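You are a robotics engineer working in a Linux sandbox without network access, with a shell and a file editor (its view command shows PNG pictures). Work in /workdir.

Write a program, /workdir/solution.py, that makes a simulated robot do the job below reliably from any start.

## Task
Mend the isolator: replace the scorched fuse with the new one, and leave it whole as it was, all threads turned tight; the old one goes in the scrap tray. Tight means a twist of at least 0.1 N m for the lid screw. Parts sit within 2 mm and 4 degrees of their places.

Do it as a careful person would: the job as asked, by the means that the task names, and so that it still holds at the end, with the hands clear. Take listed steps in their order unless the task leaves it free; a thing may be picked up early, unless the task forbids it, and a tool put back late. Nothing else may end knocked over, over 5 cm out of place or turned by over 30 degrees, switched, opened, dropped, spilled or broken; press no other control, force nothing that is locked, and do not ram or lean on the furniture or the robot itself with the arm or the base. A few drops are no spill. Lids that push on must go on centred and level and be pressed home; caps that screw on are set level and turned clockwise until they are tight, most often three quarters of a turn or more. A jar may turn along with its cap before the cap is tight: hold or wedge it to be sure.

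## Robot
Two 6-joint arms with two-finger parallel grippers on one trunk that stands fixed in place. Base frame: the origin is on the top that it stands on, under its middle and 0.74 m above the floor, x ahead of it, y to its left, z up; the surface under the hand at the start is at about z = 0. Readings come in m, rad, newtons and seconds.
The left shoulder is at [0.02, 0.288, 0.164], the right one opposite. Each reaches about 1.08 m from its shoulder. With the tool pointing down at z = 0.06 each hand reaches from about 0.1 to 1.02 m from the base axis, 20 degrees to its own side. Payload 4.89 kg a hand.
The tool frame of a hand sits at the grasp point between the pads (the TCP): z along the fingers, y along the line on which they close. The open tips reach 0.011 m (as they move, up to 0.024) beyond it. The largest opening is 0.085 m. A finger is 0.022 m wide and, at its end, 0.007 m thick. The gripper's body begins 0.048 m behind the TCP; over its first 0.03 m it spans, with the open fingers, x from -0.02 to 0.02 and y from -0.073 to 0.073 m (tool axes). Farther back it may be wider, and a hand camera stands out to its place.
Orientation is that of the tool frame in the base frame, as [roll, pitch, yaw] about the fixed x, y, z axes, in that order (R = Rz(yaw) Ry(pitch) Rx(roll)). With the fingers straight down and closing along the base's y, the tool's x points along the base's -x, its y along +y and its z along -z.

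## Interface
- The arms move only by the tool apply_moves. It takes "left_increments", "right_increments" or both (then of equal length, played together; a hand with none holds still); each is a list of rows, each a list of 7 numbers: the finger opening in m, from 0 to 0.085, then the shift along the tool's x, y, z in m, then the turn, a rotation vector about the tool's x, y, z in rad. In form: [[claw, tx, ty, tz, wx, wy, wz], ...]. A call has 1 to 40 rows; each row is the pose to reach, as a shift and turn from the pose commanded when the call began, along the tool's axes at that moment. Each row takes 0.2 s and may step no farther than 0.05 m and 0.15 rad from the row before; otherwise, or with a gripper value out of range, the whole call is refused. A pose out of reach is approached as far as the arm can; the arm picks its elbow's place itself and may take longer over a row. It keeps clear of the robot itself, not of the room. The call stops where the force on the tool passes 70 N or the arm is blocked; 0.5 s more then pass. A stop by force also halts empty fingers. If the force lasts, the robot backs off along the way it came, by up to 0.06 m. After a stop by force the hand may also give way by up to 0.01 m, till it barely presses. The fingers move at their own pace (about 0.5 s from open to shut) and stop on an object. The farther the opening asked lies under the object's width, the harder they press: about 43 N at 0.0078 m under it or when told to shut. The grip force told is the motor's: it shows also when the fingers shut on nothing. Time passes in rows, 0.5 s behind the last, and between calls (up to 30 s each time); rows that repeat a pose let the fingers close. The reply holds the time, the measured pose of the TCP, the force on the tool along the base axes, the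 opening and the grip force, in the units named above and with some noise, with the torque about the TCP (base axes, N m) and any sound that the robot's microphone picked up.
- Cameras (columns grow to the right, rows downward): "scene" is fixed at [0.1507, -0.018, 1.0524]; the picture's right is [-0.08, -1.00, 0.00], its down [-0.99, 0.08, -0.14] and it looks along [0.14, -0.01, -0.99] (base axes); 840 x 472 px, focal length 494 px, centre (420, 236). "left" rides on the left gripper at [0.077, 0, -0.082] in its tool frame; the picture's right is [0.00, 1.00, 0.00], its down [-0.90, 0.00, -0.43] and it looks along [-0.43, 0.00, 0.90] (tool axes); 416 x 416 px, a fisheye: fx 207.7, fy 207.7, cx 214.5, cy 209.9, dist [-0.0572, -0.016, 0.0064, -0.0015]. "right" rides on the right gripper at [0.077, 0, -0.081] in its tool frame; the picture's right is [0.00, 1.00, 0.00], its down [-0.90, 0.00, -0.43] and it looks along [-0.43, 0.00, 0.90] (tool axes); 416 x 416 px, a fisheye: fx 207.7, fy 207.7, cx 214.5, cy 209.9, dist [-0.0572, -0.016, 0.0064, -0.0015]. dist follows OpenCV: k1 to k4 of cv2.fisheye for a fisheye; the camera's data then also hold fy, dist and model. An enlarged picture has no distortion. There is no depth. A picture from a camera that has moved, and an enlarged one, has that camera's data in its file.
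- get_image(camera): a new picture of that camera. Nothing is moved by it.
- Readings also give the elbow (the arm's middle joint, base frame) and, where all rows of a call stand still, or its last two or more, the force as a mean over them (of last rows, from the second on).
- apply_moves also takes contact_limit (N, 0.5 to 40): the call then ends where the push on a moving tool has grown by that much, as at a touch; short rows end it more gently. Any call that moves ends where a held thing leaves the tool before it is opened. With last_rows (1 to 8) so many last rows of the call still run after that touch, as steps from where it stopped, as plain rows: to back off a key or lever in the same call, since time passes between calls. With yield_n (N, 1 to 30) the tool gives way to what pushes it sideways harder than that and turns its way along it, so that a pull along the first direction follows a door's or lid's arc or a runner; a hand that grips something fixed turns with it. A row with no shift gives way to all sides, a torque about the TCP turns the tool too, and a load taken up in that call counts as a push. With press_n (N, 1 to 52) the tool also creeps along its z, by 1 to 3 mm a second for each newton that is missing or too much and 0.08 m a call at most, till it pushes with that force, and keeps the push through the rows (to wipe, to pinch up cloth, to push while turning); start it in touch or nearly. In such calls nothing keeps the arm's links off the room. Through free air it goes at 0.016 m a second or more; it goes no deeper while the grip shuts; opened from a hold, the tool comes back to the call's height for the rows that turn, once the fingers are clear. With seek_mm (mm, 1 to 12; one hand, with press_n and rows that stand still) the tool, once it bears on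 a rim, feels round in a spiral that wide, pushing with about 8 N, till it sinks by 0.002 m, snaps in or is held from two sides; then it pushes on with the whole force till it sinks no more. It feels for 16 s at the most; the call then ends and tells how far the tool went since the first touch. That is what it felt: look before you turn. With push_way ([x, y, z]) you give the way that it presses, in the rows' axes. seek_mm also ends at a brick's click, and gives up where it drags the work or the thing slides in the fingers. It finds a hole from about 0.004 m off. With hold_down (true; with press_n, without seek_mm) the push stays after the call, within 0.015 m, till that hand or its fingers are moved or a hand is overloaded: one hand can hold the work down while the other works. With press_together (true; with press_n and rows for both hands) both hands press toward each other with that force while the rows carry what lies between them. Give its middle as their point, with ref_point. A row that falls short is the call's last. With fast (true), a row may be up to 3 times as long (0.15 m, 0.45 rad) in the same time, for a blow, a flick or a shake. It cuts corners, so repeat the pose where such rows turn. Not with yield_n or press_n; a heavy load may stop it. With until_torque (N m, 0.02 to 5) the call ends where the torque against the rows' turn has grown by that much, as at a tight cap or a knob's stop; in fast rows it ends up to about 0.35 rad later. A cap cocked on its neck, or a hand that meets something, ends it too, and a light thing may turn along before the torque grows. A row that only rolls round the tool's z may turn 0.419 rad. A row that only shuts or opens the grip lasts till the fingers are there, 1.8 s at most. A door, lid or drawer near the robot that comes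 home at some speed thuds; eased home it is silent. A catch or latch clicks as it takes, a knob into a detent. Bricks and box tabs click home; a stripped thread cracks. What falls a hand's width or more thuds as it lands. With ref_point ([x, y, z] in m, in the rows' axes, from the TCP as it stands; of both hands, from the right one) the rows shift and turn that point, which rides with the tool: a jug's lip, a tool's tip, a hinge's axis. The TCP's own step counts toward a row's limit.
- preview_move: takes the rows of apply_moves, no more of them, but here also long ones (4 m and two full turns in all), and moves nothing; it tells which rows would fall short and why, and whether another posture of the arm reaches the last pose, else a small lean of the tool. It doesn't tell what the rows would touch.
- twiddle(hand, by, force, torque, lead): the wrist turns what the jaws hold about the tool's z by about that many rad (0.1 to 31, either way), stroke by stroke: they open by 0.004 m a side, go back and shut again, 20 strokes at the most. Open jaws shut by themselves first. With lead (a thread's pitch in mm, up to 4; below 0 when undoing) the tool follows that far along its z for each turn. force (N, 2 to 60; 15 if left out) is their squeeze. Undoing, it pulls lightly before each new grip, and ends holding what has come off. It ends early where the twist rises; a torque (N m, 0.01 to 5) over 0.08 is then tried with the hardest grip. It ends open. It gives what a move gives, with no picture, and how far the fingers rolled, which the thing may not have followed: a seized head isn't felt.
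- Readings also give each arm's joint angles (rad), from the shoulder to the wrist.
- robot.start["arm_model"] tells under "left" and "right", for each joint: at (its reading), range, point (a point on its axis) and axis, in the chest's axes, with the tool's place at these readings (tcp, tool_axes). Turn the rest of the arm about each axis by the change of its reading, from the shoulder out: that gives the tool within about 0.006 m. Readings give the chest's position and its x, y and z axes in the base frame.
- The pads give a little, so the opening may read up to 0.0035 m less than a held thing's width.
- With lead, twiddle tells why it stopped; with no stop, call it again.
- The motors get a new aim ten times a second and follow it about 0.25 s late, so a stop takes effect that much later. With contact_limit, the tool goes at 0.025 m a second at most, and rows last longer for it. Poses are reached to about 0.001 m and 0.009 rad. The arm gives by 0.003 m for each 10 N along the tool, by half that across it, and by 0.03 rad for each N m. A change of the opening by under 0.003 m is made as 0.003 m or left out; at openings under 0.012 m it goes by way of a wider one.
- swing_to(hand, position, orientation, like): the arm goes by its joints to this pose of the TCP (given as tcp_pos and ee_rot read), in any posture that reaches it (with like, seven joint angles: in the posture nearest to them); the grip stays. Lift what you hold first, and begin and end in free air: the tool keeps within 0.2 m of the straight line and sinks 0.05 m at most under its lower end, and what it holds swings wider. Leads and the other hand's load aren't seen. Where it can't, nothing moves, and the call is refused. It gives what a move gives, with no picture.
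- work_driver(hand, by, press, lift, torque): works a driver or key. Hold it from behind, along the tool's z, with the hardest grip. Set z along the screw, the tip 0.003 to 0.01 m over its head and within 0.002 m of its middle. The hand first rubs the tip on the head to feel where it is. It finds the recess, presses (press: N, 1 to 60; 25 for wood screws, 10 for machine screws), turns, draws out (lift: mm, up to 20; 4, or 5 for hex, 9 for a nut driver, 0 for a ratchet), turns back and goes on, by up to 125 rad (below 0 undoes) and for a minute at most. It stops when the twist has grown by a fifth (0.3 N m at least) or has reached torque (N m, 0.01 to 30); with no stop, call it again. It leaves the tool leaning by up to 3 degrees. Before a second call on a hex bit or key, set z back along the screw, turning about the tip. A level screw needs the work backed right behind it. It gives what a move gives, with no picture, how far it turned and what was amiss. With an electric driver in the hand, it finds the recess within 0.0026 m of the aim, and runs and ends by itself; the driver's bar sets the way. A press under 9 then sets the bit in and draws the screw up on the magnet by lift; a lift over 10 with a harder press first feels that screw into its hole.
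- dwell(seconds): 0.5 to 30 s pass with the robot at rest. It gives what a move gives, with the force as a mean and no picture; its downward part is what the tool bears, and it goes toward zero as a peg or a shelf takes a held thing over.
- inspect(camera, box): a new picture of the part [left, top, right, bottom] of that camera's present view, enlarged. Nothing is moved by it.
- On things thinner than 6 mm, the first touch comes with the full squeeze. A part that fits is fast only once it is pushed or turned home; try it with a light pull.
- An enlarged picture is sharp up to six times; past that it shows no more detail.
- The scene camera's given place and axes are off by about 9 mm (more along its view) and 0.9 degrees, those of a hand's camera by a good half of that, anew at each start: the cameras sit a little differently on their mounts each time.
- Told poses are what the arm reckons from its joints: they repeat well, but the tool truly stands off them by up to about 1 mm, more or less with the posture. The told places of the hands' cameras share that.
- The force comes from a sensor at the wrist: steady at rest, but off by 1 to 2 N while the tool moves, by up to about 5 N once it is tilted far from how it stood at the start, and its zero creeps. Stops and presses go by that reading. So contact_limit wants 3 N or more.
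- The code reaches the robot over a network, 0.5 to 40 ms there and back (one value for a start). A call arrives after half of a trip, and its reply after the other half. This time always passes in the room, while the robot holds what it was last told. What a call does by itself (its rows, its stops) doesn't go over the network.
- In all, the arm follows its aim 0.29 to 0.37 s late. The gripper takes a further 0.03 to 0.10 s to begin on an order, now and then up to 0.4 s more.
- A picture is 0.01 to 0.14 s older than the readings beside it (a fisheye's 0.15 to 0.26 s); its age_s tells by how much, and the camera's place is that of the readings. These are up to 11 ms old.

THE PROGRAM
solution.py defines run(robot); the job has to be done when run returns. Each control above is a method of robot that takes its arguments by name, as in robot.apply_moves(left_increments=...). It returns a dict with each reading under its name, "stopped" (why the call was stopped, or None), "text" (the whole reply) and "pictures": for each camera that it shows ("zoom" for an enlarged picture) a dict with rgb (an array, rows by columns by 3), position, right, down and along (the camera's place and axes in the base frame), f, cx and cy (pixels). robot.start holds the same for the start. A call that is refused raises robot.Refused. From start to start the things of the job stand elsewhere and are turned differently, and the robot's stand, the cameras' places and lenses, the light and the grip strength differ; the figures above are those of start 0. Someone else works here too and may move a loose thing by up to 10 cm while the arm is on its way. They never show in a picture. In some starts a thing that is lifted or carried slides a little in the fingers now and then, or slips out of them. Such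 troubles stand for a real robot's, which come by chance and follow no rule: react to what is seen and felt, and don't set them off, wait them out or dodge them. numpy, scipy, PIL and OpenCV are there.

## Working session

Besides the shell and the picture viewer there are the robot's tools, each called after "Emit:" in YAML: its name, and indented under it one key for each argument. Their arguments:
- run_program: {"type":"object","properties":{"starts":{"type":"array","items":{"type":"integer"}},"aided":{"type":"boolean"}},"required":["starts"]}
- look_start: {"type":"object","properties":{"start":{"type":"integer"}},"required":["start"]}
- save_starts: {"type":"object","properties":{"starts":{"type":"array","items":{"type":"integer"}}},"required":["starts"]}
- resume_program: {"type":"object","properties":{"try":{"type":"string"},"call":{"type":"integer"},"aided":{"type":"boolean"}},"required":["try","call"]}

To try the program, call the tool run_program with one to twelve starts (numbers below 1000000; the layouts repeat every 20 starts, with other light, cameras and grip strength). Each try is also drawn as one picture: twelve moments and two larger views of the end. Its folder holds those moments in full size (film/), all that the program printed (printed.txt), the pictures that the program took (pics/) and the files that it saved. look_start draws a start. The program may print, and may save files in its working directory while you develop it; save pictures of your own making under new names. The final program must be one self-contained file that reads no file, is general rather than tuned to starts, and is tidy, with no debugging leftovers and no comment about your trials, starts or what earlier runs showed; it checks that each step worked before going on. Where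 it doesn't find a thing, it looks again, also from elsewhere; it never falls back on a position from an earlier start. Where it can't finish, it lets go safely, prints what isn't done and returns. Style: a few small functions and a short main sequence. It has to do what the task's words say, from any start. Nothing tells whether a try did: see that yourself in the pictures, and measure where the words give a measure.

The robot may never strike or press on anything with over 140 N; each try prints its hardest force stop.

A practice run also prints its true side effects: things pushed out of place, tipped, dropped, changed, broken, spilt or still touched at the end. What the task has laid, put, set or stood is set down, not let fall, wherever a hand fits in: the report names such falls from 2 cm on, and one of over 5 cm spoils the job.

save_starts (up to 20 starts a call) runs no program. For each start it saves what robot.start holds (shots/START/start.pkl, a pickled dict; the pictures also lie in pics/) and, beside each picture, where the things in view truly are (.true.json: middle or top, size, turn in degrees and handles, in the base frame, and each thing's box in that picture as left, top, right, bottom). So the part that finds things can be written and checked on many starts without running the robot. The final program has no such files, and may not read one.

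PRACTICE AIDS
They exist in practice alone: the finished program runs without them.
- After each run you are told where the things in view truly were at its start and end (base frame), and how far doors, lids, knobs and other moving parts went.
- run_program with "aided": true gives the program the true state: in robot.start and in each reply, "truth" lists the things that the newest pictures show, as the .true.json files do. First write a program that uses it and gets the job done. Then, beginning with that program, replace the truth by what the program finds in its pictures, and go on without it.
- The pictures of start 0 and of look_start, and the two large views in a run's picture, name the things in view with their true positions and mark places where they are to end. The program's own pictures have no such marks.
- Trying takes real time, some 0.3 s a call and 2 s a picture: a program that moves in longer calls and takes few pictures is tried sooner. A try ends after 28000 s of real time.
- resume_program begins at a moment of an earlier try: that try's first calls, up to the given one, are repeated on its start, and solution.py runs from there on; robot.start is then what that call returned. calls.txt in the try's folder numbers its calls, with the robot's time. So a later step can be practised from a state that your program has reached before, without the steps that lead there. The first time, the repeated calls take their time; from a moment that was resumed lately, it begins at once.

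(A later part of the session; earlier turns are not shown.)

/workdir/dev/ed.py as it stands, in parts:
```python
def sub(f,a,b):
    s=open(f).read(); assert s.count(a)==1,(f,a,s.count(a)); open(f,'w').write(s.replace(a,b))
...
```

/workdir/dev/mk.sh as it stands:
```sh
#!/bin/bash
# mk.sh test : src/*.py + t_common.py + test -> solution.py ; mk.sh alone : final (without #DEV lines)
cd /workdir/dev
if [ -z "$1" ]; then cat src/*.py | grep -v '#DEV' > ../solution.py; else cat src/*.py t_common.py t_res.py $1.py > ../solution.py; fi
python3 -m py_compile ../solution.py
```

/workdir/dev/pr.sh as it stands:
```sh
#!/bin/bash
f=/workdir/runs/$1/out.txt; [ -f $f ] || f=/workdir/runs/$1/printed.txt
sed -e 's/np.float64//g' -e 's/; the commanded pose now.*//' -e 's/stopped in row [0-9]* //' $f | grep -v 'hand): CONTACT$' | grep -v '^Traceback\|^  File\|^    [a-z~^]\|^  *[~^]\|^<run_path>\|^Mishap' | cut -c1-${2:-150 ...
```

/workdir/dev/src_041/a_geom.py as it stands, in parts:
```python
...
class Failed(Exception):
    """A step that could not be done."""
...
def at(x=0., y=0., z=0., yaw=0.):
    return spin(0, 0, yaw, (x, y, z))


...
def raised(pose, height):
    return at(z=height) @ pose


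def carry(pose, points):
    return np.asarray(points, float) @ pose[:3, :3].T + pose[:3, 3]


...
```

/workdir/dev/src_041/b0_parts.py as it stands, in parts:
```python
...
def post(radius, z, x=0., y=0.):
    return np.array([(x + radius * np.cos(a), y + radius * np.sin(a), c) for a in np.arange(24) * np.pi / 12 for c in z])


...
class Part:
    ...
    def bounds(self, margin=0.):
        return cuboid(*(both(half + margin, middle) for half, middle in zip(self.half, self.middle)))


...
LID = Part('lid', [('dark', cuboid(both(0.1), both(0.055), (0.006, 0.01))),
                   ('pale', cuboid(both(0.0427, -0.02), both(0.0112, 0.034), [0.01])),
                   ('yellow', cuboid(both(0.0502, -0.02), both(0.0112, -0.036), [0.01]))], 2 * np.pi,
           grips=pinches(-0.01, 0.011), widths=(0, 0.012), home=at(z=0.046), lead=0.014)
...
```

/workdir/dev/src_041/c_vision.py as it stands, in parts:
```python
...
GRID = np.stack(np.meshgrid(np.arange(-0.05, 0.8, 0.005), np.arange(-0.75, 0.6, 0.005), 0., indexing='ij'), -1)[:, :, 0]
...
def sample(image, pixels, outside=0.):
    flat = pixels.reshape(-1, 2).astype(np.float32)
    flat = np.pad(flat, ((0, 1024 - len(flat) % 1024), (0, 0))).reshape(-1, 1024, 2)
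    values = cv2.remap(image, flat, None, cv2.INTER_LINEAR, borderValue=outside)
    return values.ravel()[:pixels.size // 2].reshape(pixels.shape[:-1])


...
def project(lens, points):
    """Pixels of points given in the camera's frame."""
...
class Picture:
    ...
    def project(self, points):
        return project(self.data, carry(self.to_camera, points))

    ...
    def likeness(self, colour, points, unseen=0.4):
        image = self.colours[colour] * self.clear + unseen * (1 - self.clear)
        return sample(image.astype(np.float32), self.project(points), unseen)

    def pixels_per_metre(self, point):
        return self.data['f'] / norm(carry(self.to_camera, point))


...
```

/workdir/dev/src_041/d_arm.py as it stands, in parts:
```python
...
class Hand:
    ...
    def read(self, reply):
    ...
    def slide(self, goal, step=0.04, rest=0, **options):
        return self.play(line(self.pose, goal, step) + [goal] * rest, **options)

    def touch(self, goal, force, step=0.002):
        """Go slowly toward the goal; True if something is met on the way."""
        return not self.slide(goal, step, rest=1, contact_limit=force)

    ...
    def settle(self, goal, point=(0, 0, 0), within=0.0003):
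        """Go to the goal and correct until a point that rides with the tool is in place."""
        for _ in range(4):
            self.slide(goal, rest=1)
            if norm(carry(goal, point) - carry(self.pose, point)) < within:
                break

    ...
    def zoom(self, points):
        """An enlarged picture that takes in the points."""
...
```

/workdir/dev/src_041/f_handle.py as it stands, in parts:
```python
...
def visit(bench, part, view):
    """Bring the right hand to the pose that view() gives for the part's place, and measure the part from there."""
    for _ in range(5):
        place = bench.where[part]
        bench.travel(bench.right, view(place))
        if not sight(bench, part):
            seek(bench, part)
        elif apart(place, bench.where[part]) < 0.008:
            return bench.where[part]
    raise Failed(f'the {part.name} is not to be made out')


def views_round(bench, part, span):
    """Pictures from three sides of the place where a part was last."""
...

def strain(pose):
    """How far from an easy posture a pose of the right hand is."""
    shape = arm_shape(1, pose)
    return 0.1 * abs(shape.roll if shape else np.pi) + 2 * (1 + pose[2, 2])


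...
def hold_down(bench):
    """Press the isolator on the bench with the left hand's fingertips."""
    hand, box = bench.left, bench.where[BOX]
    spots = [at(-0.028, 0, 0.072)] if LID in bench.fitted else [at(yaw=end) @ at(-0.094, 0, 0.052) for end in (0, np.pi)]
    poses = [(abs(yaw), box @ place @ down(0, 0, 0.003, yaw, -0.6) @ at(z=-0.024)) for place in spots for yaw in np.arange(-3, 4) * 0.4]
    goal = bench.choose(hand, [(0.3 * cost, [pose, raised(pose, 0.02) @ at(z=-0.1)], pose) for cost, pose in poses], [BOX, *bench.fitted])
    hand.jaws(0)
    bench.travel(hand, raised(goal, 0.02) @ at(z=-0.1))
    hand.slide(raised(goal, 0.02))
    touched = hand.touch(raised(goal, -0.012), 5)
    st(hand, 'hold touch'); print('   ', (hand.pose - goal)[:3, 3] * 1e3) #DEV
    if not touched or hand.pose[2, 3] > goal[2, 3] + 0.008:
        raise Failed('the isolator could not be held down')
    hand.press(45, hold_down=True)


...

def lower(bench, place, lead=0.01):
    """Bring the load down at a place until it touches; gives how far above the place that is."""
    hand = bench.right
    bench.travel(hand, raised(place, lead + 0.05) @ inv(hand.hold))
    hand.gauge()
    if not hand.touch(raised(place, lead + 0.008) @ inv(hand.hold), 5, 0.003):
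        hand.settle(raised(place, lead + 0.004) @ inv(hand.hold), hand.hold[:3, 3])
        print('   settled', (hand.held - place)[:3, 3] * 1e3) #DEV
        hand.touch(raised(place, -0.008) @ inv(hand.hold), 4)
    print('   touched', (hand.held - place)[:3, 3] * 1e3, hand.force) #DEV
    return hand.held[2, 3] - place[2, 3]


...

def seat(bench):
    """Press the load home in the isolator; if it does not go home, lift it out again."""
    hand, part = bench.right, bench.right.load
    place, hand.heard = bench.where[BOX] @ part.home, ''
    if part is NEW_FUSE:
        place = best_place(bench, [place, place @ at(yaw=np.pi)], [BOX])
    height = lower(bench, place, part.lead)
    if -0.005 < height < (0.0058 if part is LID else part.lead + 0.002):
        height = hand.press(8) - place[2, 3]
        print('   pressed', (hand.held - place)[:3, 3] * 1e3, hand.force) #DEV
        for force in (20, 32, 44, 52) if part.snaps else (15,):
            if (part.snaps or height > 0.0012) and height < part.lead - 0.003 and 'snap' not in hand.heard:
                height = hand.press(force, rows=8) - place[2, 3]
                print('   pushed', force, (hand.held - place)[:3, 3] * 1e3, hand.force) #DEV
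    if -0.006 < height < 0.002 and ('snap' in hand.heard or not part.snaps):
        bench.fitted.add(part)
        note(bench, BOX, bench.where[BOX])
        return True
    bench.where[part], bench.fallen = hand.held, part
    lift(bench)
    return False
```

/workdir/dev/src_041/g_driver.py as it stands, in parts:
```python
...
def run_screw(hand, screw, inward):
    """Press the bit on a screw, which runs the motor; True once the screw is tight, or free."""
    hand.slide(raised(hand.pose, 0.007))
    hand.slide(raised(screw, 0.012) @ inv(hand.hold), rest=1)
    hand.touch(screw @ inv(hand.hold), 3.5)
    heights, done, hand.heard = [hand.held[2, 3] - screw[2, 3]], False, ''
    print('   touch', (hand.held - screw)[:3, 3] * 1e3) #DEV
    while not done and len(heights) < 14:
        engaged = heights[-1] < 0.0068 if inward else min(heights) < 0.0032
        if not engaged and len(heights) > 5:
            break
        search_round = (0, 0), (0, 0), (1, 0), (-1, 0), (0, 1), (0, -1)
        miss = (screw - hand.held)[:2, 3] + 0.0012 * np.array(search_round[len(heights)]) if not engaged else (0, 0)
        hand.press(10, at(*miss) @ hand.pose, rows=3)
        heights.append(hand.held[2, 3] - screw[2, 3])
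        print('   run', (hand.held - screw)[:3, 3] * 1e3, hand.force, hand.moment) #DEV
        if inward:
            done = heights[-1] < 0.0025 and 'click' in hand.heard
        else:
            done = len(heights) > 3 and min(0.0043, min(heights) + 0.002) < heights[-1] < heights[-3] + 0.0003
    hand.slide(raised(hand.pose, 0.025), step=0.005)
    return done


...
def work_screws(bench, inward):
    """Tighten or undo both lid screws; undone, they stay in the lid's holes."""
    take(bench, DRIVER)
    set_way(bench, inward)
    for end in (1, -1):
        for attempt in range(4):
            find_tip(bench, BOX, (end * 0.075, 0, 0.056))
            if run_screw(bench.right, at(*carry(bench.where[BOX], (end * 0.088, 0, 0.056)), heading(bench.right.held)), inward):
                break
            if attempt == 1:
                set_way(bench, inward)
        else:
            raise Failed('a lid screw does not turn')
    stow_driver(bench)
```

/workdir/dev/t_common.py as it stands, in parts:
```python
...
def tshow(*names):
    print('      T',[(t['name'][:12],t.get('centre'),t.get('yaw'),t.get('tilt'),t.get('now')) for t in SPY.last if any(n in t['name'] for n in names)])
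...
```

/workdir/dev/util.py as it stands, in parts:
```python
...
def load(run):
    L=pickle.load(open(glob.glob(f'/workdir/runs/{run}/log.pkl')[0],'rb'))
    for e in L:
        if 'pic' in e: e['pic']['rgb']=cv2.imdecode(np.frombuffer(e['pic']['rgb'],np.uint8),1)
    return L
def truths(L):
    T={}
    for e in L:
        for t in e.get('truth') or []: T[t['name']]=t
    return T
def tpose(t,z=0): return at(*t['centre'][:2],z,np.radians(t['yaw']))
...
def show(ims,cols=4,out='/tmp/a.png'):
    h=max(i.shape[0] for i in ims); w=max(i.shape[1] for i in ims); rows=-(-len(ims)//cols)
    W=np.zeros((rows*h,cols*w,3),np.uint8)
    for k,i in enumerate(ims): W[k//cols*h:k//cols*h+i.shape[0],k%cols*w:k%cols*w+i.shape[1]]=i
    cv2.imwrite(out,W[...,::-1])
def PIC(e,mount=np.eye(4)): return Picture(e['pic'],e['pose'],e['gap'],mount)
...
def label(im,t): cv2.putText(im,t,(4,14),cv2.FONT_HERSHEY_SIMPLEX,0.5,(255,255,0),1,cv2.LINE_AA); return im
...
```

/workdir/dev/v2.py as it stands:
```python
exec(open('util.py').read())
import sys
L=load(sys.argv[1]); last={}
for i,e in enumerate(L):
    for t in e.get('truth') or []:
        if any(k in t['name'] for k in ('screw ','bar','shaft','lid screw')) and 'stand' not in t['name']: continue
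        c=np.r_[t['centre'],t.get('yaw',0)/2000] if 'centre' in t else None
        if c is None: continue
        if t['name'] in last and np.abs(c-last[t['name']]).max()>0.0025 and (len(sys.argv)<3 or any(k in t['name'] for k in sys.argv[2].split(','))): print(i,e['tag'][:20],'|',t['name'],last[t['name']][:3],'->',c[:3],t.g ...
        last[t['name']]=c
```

```bash
cd /workdir/dev; cat ed.py; cat > /tmp/e.py <<'E'
from ed import *
sub(V,'''    def pixels_per_metre(self, point):''','''    def flattened(self, pose, half):
        """The brightness over a square that lies round the origin of a pose."""
        steps = np.arange(-half, half, 0.0001)
        return sample(self.rgb[..., 0], self.project(carry(pose, np.stack(np.meshgrid(steps, steps, 0.), -1)[:, :, 0])))

    def pixels_per_metre(self, point):''')
sub(F,'''def lower(bench, place, lead=0.01):
    """Bring the load down at a place until it touches; gives how far above the place that is."""''','''def lower(bench, place, lead=0.01, ready=lambda: True):
    """Bring the load over a place and, if it is ready, down until it touches; gives how far above the place it is."""''')
sub(F,'''        hand.touch(raised(place, -0.008) @ inv(hand.hold), 4)
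''','''        if ready():
            hand.touch(raised(place, -0.008) @ inv(hand.hold), 4)
''')
sub(F,'''def seat(bench):''','''def screw_heads(hand):
    """For each screw in the held lid: a close picture, and the pose of its head when it hangs there."""
    heads = [hand.held @ at(end * SCREW_X, 0, 0.014) for end in (1, -1)]
    return [(hand.zoom(carry(head, post(0.012, (-0.004, 0.008)))), head) for head in heads]


def still_hangs(before, after, likeness):
    """Whether a screw's head looks as it did, and not raised."""
    (old, old_head), (new, head) = before, after
    same, risen = (cv2.matchTemplate(new.flattened(raised(head, rise), half), old.flattened(old_head, 0.007),
                                     cv2.TM_CCOEFF_NORMED).max() for rise, half in ((0, 0.008), (0.004, 0.01)))
    print('   head', round(same, 3), round(risen, 3)); tshow('lid') #DEV
    return same > max(risen, likeness)


def enter_screws(hand, place):
    """Dip the lid until both of its screws sink into their bosses; one that misses is pushed up, and leans toward its hole."""
    for attempt, nudge in enumerate(NUDGES[:2] + NUDGES + NUDGES[:2]):
        over, dipped = (at(*nudge, height) @ place @ inv(hand.hold) for height in (0.018, 0.0098))
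        hand.settle(over, hand.hold[:3, 3])
        before = screw_heads(hand)
        hand.touch(dipped, 5)
        print('   dip', attempt, (hand.held - place)[:3, 3] * 1e3) #DEV
        if all(still_hangs(*views, 0.96 - 0.006 * attempt) for views in zip(before, screw_heads(hand))):
            return True
        hand.touch(over, 7)
    return False


def seat(bench):''')
sub(F,'''    height = lower(bench, place, part.lead)
    if -0.005 < height < (0.0058 if part is LID else part.lead + 0.002):''','''    height = lower(bench, place, part.lead, lambda: part is not LID or enter_screws(hand, place))
    if -0.005 < height < part.lead + (-0.006 if part is LID else 0.002):''')
sub(F,'''def strain(pose):''','''NUDGES = (0, 0), (0, 0), (0.0012, 0), (-0.0012, 0), (0, 0.0012), (0, -0.0012)


def strain(pose):''')
sub(P,'''BIT = [''','''SCREW_X = 0.088
BIT = [''')
sub(F,'''    hand.slide(raised(goal, 0.02))
    touched = hand.touch(raised(goal, -0.012), 5)''','''    hand.slide(raised(goal, 0.02))
    touched = hand.touch(raised(goal, 0.008), 5) or hand.touch(raised(goal, -0.008), 5, 0.0009)''')
sub(G,'''        if not engaged and len(heights) > 5:
            break
        search_round = (0, 0), (0, 0), (1, 0), (-1, 0), (0, 1), (0, -1)
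        miss = (screw - hand.held)[:2, 3] + 0.0012 * np.array(search_round[len(heights)]) if not engaged else (0, 0)
''','''        if heights[-1] < -0.003 or (not engaged and len(heights) >= len(NUDGES)):
            break
        miss = (0, 0) if engaged else (screw - hand.held)[:2, 3] + NUDGES[len(heights)]
''')
sub(G,'''    hand.slide(raised(hand.pose, 0.025), step=0.005)''','''    hand.slide(raised(hand.pose, 0.028 - heights[-1]), step=0.005)''')
sub(G,'(end * 0.088, 0, 0.056)','(end * SCREW_X, 0, 0.056)')
E
PYTHONPATH=. python3 /tmp/e.py; python3 v2.py 041_start2 leaflet,plug | cut -c1-190; ./pr.sh 041_start2 | awk '/== pull/{p=1} p' | head -40
```

```text
def sub(f,a,b):
    s=open(f).read(); assert s.count(a)==1,(f,a,s.count(a)); open(f,'w').write(s.replace(a,b))
def cut(f,a,b,new):
    s=open(f).read(); i=s.index(a); j=s.index(b,i) if b else len(s); open(f,'w').write(s[:i]+new+s[j:])
A,P,V,D,E,F,G,H=['src/'+n+'.py' for n in 'a_geom b0_parts c_vision d_arm e_bench f_handle g_driver h_job'.split()]
12 pull the plug | orange service plug [ 0.224 -0.171  0.057] -> [ 0.386 -0.021  0.017] 82.0 77 hand [ 0.3098 -0.0989  0.2202]
18 pull the plug | orange service plug [ 0.386 -0.021  0.017] -> [ 0.389 -0.051  0.087] 81.0 5 hand [ 0.3926 -0.0286  0.1156]
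19 undo the screws and  | orange service plug [ 0.389 -0.051  0.087] -> [ 0.387 -0.048  0.027] 77.0 0 hand [ 0.3377 -0.4085  0.3082]
36 undo the screws and  | leaflet [ 0.543 -0.096  0.133] -> [ 0.56  -0.091  0.133] -98.0 0 hand [ 0.5442 -0.4619  0.0958]
74 press the plug home | orange service plug [ 0.387 -0.048  0.027] -> [ 0.224 -0.17   0.132] 92.0 0 hand [ 0.2249 -0.1699  0.1625]
== pull the plug 24 45
   sight lid [-0.1957  0.5271] [-0.15  0.76  0.85]
grasp        [29 t57] r p[ 0.2258 -0.171   0.0883] F[-0.5 -1.8  0.7] M[-0.07 -0.03  0.02] gap 0.016
   bias plug [0.3798 0.5967 1.0016] 0.6
hold touch   [36 t69] l p[ 0.2222 -0.0808  0.0976] F[-0.2  1.5  0.7] M[-0.19 -0.09  0.06] gap 0.0
    [0.4977 0.303  2.7919]
   [38 t74] heard: pop
   [46 t87] heard: thud
!! DROP plug carry 3 -0.0056
!! mishap 47 89 something slipped out of the fingers
   fallen plug 0.04 0.83 [0.3894 0.006  0.0145] [-96.5569  79.6327]
      T [('orange servi', [0.386, -0.021, 0.017], 82.0, 77, None)]
   fallen plug 0.04 0.96 [0.3906 0.0063 0.0147] [-97.3696  81.5167]
      T [('orange servi', [0.386, -0.021, 0.017], 82.0, 77, None)]
grasp        [72 t149] r p[ 0.3828 -0.0453  0.0438] F[-0.2  0.   1.3] M[-0.02  0.   -0.01] gap 0.0404
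   gauge plug [0.3  0.52 0.21 0.54 0.46 0.33] [-7.8  9.3  2.5]
   settled [-0.9081  0.7126 14.1339]
   touched [-0.0774  0.2878 -7.6423] [ 1.5  1.  -1.5]
== undo the screws and take the lid off 84 170
   sight screwdriver [-2.9001 -1.8298] [-0.3   0.8   0.97]
grasp        [94 t192] r p[ 0.3283 -0.4388  0.2003] F[0.2 0.5 3.3] M[-0.03  0.1   0.03] gap 0.042
   bias screwdriver [0.2076 0.0777 2.3776] 0.93
   gauge screwdriver [ 0.93  0.83  0.82 -0.03 -0.07  0.38] [-0. -0. -0.]
   [106 t219] heard: click
bar          [106 t219] l p[ 0.2778 -0.095   0.2343] F[ 0.2  1.9 -0.7] M[-0.26 -0.13  0.16] gap 0.0852
   sight lid [ 0.3398 -0.1263] [-0.03  0.62  0.8 ]
   gauge screwdriver [0.69 0.83 0.81 0.03 0.   0.58] [-0.5 -0.5 -0. ]
   tip touch [-0.3147  0.0744  1.1996]
   tip [ 0.825  -0.5678  0.0017] 0.75
   sight lid [-0.3676 -0.0184] [-0.04  0.59  0.81]
   touch [0.1792 0.3528 1.8042]
   run [0.2137 0.2518 2.1018] [-0.7  0.4  8.8] [-0.2   0.29 -0.01]
   run [0.5137 0.3518 3.5018] [-0.9  0.3  9.8] [-0.2   0.29 -0.01]
   run [0.3078 0.2883 5.2016] [-0.4  0.6  8.7] [-0.09  0.39 -0.02]
   run [1.2105 0.5839 4.7095] [0.4 0.5 5.4] [-0.13  0.16  0.  ]
   run [1.2474 0.7784 4.5157] [0.4 0.7 7.9] [-0.15  0.05 -0.03]
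   sight lid [0.808  0.3466] [-0.06  0.78  0.83]
   gauge screwdriver [ 0.94  0.84  0.78 -0.03 -0.07  0.49] [0. 0. 0.]
   tip touch [ 0.5556 -0.1989  0.002 ]
   tip [-0.5591 -0.9587  0.0029] 0.61
```

```bash
cd /workdir/dev; cat > h2.py <<'E'
exec(open('util.py').read())
ims=[]
for run in sys.argv[1:]:
    L=load(run); S=[e for e in L if e['tag'].startswith('find') and e['pic'].get('model')=='fisheye'][-3:]
    pics=[PIC(e,e['mount']) for e in S]
    t=[t for e in L[:10] for t in e['truth'] or [] if t['name']=='leaflet'][0]; print(run,t)
    print([(i,t['centre']) for i,e in enumerate(L) for t in e['truth'] or [] if t['name']=='leaflet' and 28<i<38])
    taken = np.uint8(np.max([picture.likeness('green', GRID, 0) for picture in pics], axis=0) < 0.5)
    large = cv2.morphologyEx(taken, cv2.MORPH_OPEN, np.ones((35, 35), np.uint8))
    tall = cv2.dilate(large, np.ones((9, 9), np.uint8)) * taken * (GRID[..., 0] > 0.37)
    im=np.dstack([taken*120+tall*130,taken*120,taken*120]).astype(np.uint8); im=cv2.resize(im,None,fx=2,fy=2,interpolation=0)
    px=lambda p:((np.array(p)[...,1::-1]-GRID[0,0,1::-1])/0.0025).astype(np.int32)
    c=carry(tpose(t),np.array([(1,1,0),(1,-1,0),(-1,-1,0),(-1,1,0)])*t['size']/2); cv2.polylines(im,[px(c)],True,(0,255,0))
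    for e in L:
        if e.get('kind')=='gauge' and e['part']=='lid': cv2.polylines(im,[px(carry(e['guess'],LID.bounds()[[0,2,6,4]]))],True,(0,255,255))
    ims+= [label(np.ascontiguousarray(im[::-1,::-1]),run),S[1]['pic']['rgb']]
show(ims,2)
E
python3 h2.py 041_start2
```

```text
041_start2 {'name': 'leaflet', 'centre': [0.541, -0.096, 0.133], 'size': [0.42, 0.193, 0.265], 'yaw': -102.0, 'tilt': 0, 'foot_top_z': [0.0, 0.265]}
[(29, [0.543, -0.096, 0.133]), (30, [0.543, -0.096, 0.133]), (31, [0.543, -0.096, 0.133]), (32, [0.543, -0.096, 0.133]), (33, [0.543, -0.096, 0.133]), (34, [0.543, -0.096, 0.133]), (35, [0.543, -0.096, 0.133]), (36, [0.56, -0.091, 0.133]), (37, [0.56, -0.091, 0.133])]
```

View /tmp/a.png

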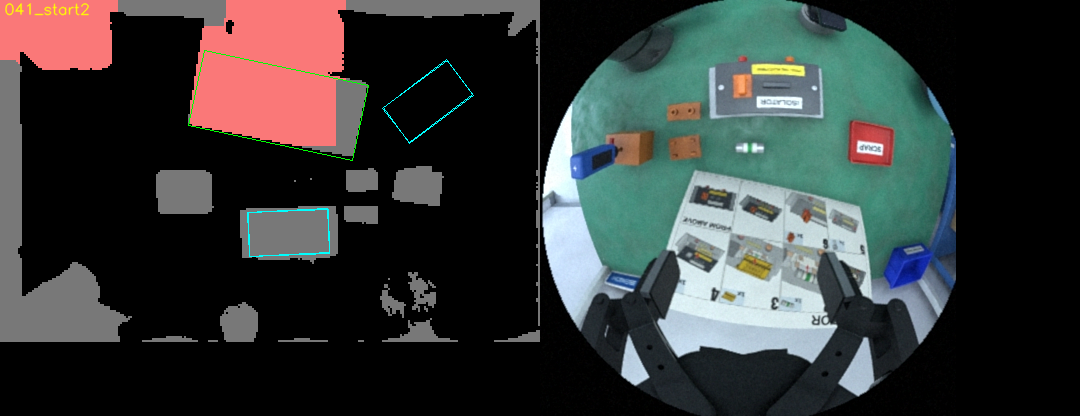

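```bash
cd /workdir/dev; cat > h3.py <<'E'
exec(open('util.py').read())
import os
C=pickle.load(open('/tmp/taken.pkl','rb')) if os.path.exists('/tmp/taken.pkl') else {}
if not C:
  for s in range(20):
    for f in sorted(glob.glob(f'/workdir/runs/*_start{s}/log.pkl'))[-2:]:
        run=f.split('/')[3]; L=pickle.load(open(f,'rb'))
        S=[e for e in L if e['tag'].startswith('find') and e['pic'].get('model')=='fisheye'][-3:]
        if len(S)<3 or 'mount' not in S[0]: continue
        for e in S: e['pic']['rgb']=cv2.imdecode(np.frombuffer(e['pic']['rgb'],np.uint8),1)
        C[run]=(np.uint8(np.max([PIC(e,e['mount']).likeness('green', GRID, 0) for e in S], axis=0) < 0.5),truths(L[:10]))
  pickle.dump(C,open('/tmp/taken.pkl','wb'))
def disc(n): return cv2.getStructuringElement(cv2.MORPH_ELLIPSE,(n,n))
ims=[];seen=set()
for run,(taken,T) in C.items():
    large = cv2.morphologyEx(taken, cv2.MORPH_OPEN, np.ones((35, 35), np.uint8))
    old = cv2.dilate(large, np.ones((9, 9), np.uint8)) * taken * (GRID[..., 0] > 0.37)
    tall = cv2.dilate(cv2.erode(taken, disc(33)), disc(53)) * taken * (GRID[..., 0] > 0.37)
    t=T['leaflet']; c=carry(tpose(t),np.array([(1,1,0),(1,-1,0),(-1,-1,0),(-1,1,0)])*t['size']/2)
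    d=lambda m,p:sample(0.005 * cv2.distanceTransform(np.uint8(1 - m), cv2.DIST_L2, 5),(np.array(p)[..., 1::-1] - GRID[0, 0, 1::-1]) / 0.005)
    print(run,(d(old,c)*100).round(),(d(tall,c)*100).round(),[round(float(d(tall,[T[n]['centre']])[0]),2) for n in('isolator','new fuse','scrap tray','tool block')])
    if run[4:] in seen: continue
    seen.add(run[4:]); im=np.dstack([taken*120+tall*130,taken*120,taken*120]).astype(np.uint8)
    cv2.polylines(im,[((c[...,1::-1]-GRID[0,0,1::-1])/0.005).astype(np.int32)],True,(0,255,0)); ims.append(label(np.ascontiguousarray(im[::-1,::-1]),run))
show(ims,5)
E
python3 h3.py
```

```text
041_start0 [0. 0. 1. 0.] [0. 0. 1. 0.] [0.38, 0.13, 0.27, 0.17]
042_start0 [0. 0. 1. 0.] [0. 0. 1. 0.] [0.38, 0.14, 0.27, 0.17]
040_start1 [0. 0. 1. 0.] [0. 0. 1. 0.] [0.35, 0.1, 0.23, 0.39]
037_start2 [6. 6. 1. 0.] [0. 1. 1. 0.] [0.23, 0.08, 0.17, 0.18]
041_start2 [6. 6. 1. 0.] [0. 1. 1. 0.] [0.23, 0.08, 0.17, 0.18]
037_start3 [0. 0. 1. 0.] [0. 0. 1. 0.] [0.25, 0.2, 0.2, 0.35]
041_start3 [0. 0. 0. 0.] [0. 0. 0. 0.] [0.25, 0.2, 0.2, 0.35]
041_start4 [0. 0. 1. 1.] [0. 0. 1. 1.] [0.34, 0.14, 0.21, 0.38]
042_start4 [0. 1. 1. 0.] [0. 1. 1. 0.] [0.34, 0.14, 0.21, 0.38]
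041_start5 [0. 1. 0. 0.] [0. 1. 0. 0.] [0.13, 0.32, 0.22, 0.33]
042_start5 [0. 1. 1. 0.] [0. 1. 1. 0.] [0.13, 0.32, 0.22, 0.33]
037_start6 [0. 0. 1. 0.] [0. 0. 1. 0.] [0.35, 0.11, 0.24, 0.22]
041_start6 [0. 0. 1. 0.] [0. 0. 1. 0.] [0.35, 0.11, 0.24, 0.21]
040_start7 [0. 0. 0. 0.] [0. 0. 0. 0.] [0.25, 0.18, 0.2, 0.27]
032_start8 [0. 0. 1. 0.] [0. 0. 1. 0.] [0.45, 0.26, 0.25, 0.3]
040_start8 [0. 1. 1. 0.] [0. 1. 1. 0.] [0.45, 0.26, 0.25, 0.3]
032_start9 [0. 0. 1. 0.] [0. 0. 1. 0.] [0.24, 0.11, 0.26, 0.35]
040_start9 [0. 0. 1. 0.] [0. 0. 1. 0.] [0.24, 0.11, 0.26, 0.35]
032_start10 [0. 0. 0. 0.] [0. 0. 0. 0.] [0.33, 0.13, 0.23, 0.41]
041_start10 [0. 0. 0. 0.] [0. 0. 0. 0.] [0.33, 0.13, 0.22, 0.41]
037_start11 [2. 1. 1. 0.] [0. 0. 1. 0.] [0.3, 0.05, 0.26, 0.27]
042_start11 [1. 1. 1. 0.] [0. 0. 1. 0.] [0.3, 0.05, 0.26, 0.27]
040_start12 [0. 0. 0. 0.] [0. 0. 0. 0.] [0.16, 0.22, 0.24, 0.37]
042_start12 [0. 0. 0. 0.] [0. 0. 0. 0.] [0.16, 0.22, 0.24, 0.37]
031_start13 [0. 0. 0. 0.] [0. 0. 0. 0.] [0.36, 0.23, 0.24, 0.2]
041_start13 [0. 0. 0. 0.] [0. 0. 0. 0.] [0.36, 0.23, 0.24, 0.2]
037_start14 [0. 1. 1. 1.] [0. 1. 1. 1.] [0.09, 0.22, 0.14, 0.21]
040_start14 [0. 1. 1. 0.] [0. 1. 1. 0.] [0.08, 0.22, 0.14, 0.22]
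031_start15 [0. 0. 1. 0.] [0. 0. 1. 0.] [0.15, 0.06, 0.22, 0.14]
040_start15 [1. 0. 1. 0.] [0. 0. 1. 0.] [0.15, 0.06, 0.22, 0.14]
031_start16 [0. 0. 1. 0.] [0. 0. 1. 0.] [0.17, 0.33, 0.21, 0.28]
040_start16 [0. 0. 1. 0.] [0. 0. 1. 0.] [0.17, 0.33, 0.21, 0.28]
040_start17 [0. 0. 0. 0.] [0. 0. 0. 0.] [0.39, 0.13, 0.16, 0.31]
042_start17 [0. 1. 1. 0.] [0. 1. 1. 0.] [0.39, 0.13, 0.16, 0.31]
037_start18 [0. 0. 1. 0.] [0. 0. 0. 0.] [0.3, 0.09, 0.15, 0.33]
041_start18 [0. 0. 1. 0.] [0. 0. 1. 0.] [0.3, 0.09, 0.15, 0.33]
037_start19 [0. 0. 1. 0.] [0. 0. 0. 0.] [0.19, 0.39, 0.18, 0.31]
040_start19 [0. 0. 1. 0.] [0. 0. 0. 0.] [0.19, 0.39, 0.18, 0.31]
```

View /tmp/a.png

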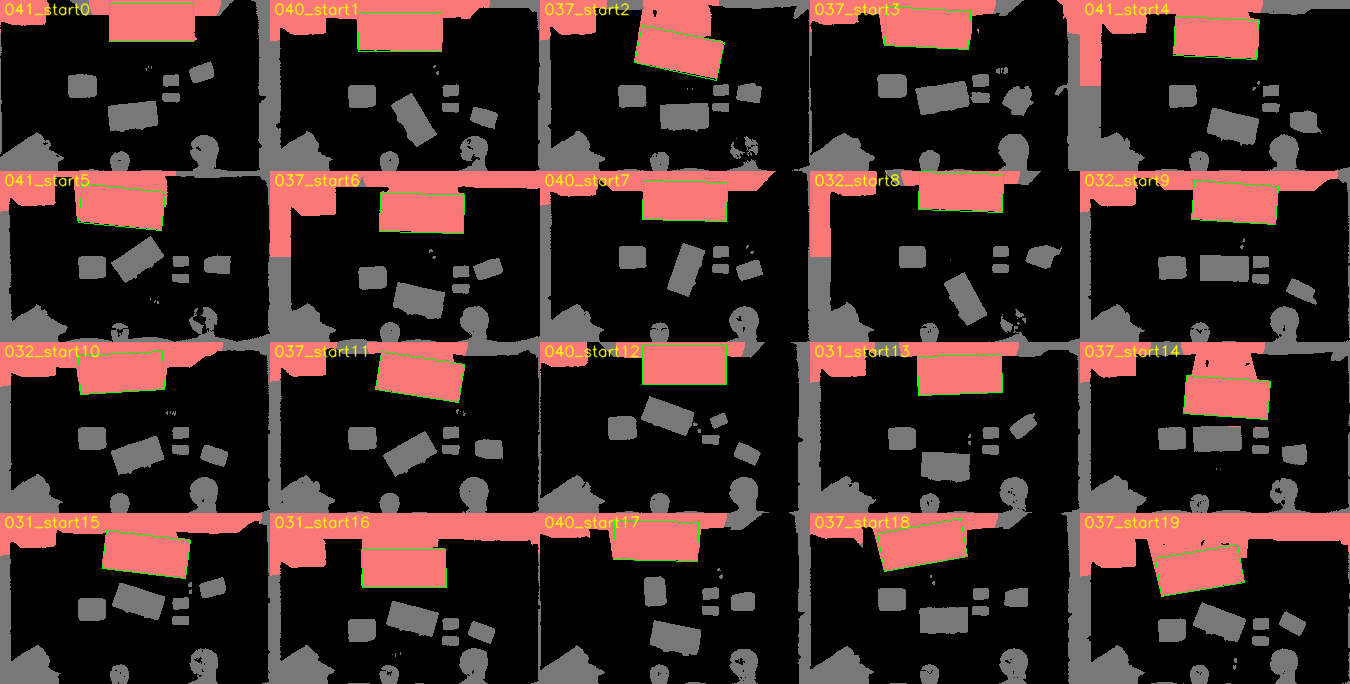

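```bash
cd /workdir/dev; cat > /tmp/e.py <<'E'
from ed import *
sub(E,'''        large = cv2.morphologyEx(taken, cv2.MORPH_OPEN, np.ones((35, 35), np.uint8))
        tall = cv2.dilate(large, np.ones((9, 9), np.uint8)) * taken * (GRID[..., 0] > 0.37)
''','''        small, large = (cv2.getStructuringElement(cv2.MORPH_ELLIPSE, (size, size)) for size in (33, 49))
        tall = cv2.dilate(cv2.erode(taken, small), large) * taken * (GRID[..., 0] > 0.37)
''')
sub(F,'''    raise Failed(f'the {part.name} is not to be made out')


def views_round''','''    if part.grips and part not in bench.fitted:
        bench.fallen = part
    raise Failed(f'the {part.name} is not to be made out')


def views_round''')
E
PYTHONPATH=. python3 /tmp/e.py; cat dry.py dryall.sh; ./mk.sh t5
```

```text
import sys,time
ARGS=sys.argv[1:]
__name__='x'; exec(open('plan.py').read()); exec(open('plan2.py').read().split('for s in')[0].split('\n',1)[1])
def caller(n=6): 
    f=sys._getframe(1); out=[]
    while f: out.append(f.f_code.co_name); f=f.f_back
    return out
WORST=[]; CUR={}
def fplay(self,poses,**o):
    names=caller(); b=CUR['b']
    poses=[pose for pair in zip([self.pose]+poses,poses) for pose in line(*pair,0.047)]; CUR['rows']+=len(poses)
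    ign=() if 'travel' in names else [CUR.get('part'),*( [BOX,*b.fitted] if self is b.left or self.load or CUR.get('part') in b.fitted else [])]+([BLOCK] if self.load is DRIVER or CUR.get('part') is DRIVER else [])+([TRAY] if self.load is OLD_FUSE else [])
    if 'set_way' not in names or 'travel' in names:
      for p in poses:
        c=b.clearance(self,p,ign,moving='travel' in names)
        if c<0.004: WORST.append((round(c*1e3),CUR['step'],[n for n in names if n not in('fplay','slide','caller','touch')][0],why(b,self,p,list(ign)+[self.load])+str(p[:3,3].round(2))))
    if self.load and self.load is not DRIVER: CUR['hi'][self.load.name[:4]]=max(CUR['hi'].get(self.load.name[:4],0),*[int(100*(p@self.hold)[2,3]) for p in poses]); CUR['far'][self.load.name[:4]]=CUR['far'].get(self.load.name[:4],0)+len(poses)*('travel' in names)
    self.pose=poses[-1]; self.stopped=None; self.gap=self.load.width(inv(self.hold)) if self.load else self.claw
    if 'grasp' in names and self.claw==0: self.gap=CUR['part'].width(inv(b.where[CUR['part']])@self.pose)
    up=[n for n in names if n not in('fplay','slide','caller','touch')][0]
    if 'contact_limit' in o:
        if up=='hold_down': self.pose=raised(self.pose,0.012); self.stopped='x'
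        if up=='find_tip': self.pose=raised(self.pose,0.01); self.stopped='x'
        if up=='lift' and CUR['part'] in(PLUG,OLD_FUSE) and CUR['part'] in b.fitted: self.pose=raised(self.pose,-0.018); self.stopped='x'
        if up=='lower' and o['contact_limit']==4: self.pose=raised(self.pose,0.008); self.stopped='x'
    if 'press_n' in o or up=='set_way': self.heard+=' snap click'
    return not self.stopped
Hand.play=fplay; Hand.gauge=lambda s:None; Hand.wide=lambda s:None; Hand.zoom=lambda s,p:type('P',(),dict(cover=lambda *a:0))()
Hand.note_look=lambda s:None; sight=lambda b,p:True; run_screw=lambda *a:True; fit=lambda pic,pa,place,slack,reach=0:place(0*slack)
_grasp=grasp
def grasp(b,part):
    CUR['part']=part; r=_grasp(b,part)
    if part is DRIVER: CUR['dg']=(round(np.degrees(heading(inv(b.right.hold)))),round(float(np.arccos(-b.right.hold[2,2])),2),round(float(b.clearance(b.right,b.right.pose,[DRIVER])),3))
    return r
def job(s,seed=None):
    b,T=layout(s); CUR.update(b=b,rows=0,hi={},far={}); WORST.clear(); b.right.pose=down(0.37,-0.45,HIGH)
    G=GRID.reshape(-1,3); free=np.min([box_distance(G,tpose(T[n]),np.r_[np.array(T[n]['size'][:2])/2,1]) for n in T if n in('leaflet','fuse rest','screw stand','return tags','blue bin')]+[norm(G[:,:2]-c,axis=1)-0.08 for c in([0.06,-0.42],[0.06,0.42],[0.02,0])]+[T['leaflet']['centre'][0]+0.1-G[:,0],G[:,1]+0.66],axis=0)
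    b.free=np.float32(free.reshape(GRID.shape[:2]).clip(0)); note_=''
    if seed is not None:
        rng=np.random.default_rng(seed*100+s); part=[NEW_FUSE,NEW_FUSE,TRAY,BLOCK,BOX][seed%5]
        for _ in range(200):
            a=rng.random()*6.3; d=0.04+0.06*rng.random(); pl=at(d*np.cos(a),d*np.sin(a))@b.where[part]
            pts=carry(pl,np.array([(x,y,0) for x in np.linspace(-1,1,7) for y in np.linspace(-1,1,5)])*part.half)
            if b.on_map(b.free,pts).min()>0.02 and min(box_distance(pts,b.where[o],o.half+UP).min() for o in(NEW_FUSE,TRAY,BLOCK,BOX) if o is not part)>0.025:
                note(b,DOCK if part is BLOCK else part,pl); note_=f'{part.name} {pl[:2,3]}'; break
    res='ok'; t=time.time()
    try:
        for name,step,*a in STEPS[1:]: CUR['step']=name[:18]; step(b,*a)
        b.travel(b.right,REST['right'])
    except Failed as e:
        res=f'FAIL {CUR["step"]}: {e}'; tb=e.__traceback__; fs=[]
        while tb: fs.append(tb.tb_frame); tb=tb.tb_next
        res+=str([f.f_code.co_name for f in fs[2:]]); v=fs[-1].f_locals
        if fs[-1].f_code.co_name=='travel' and v['way'].rows:
            v=dict(v,rows=v['way'].rows); h=v['hand']; cs=[b.clearance(h,p,moving=True) for p in v['rows']]; k=int(np.argmin(cs)); res+=f" {h.name} {h.pose[:3,3]} {v['goal'][:3,3]} {k}/{len(cs)} {cs[k]:.3f} {why(b,h,v['rows'][k],[h.load])}"

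    w={}
    for c,*k in sorted(WORST,reverse=True): w[tuple(k[:2])]=(c,k[2])
    print(s,note_,res,CUR['dg'],max(CUR['hi'].values()),CUR['rows'],f'{time.time()-t:.0f}s',sorted([(v[0],k[0],k[1],v[1]) for k,v in w.items()])[:3],flush=True)
if ARGS:
  for seed in ([None] if len(ARGS)<2 else eval(ARGS[1])):
    for s in eval(ARGS[0]): job(s,seed)
python3 dry.py 'range(0,20,2)' "$1" > /tmp/d0 2>&1 & python3 dry.py 'range(1,20,2)' "$1" > /tmp/d1 2>&1; wait; cat /tmp/d0 /tmp/d1 | grep -v 'ok.*\[\]$' | cut -c1-300;  cat /tmp/d0 /tmp/d1 | wc -l
```

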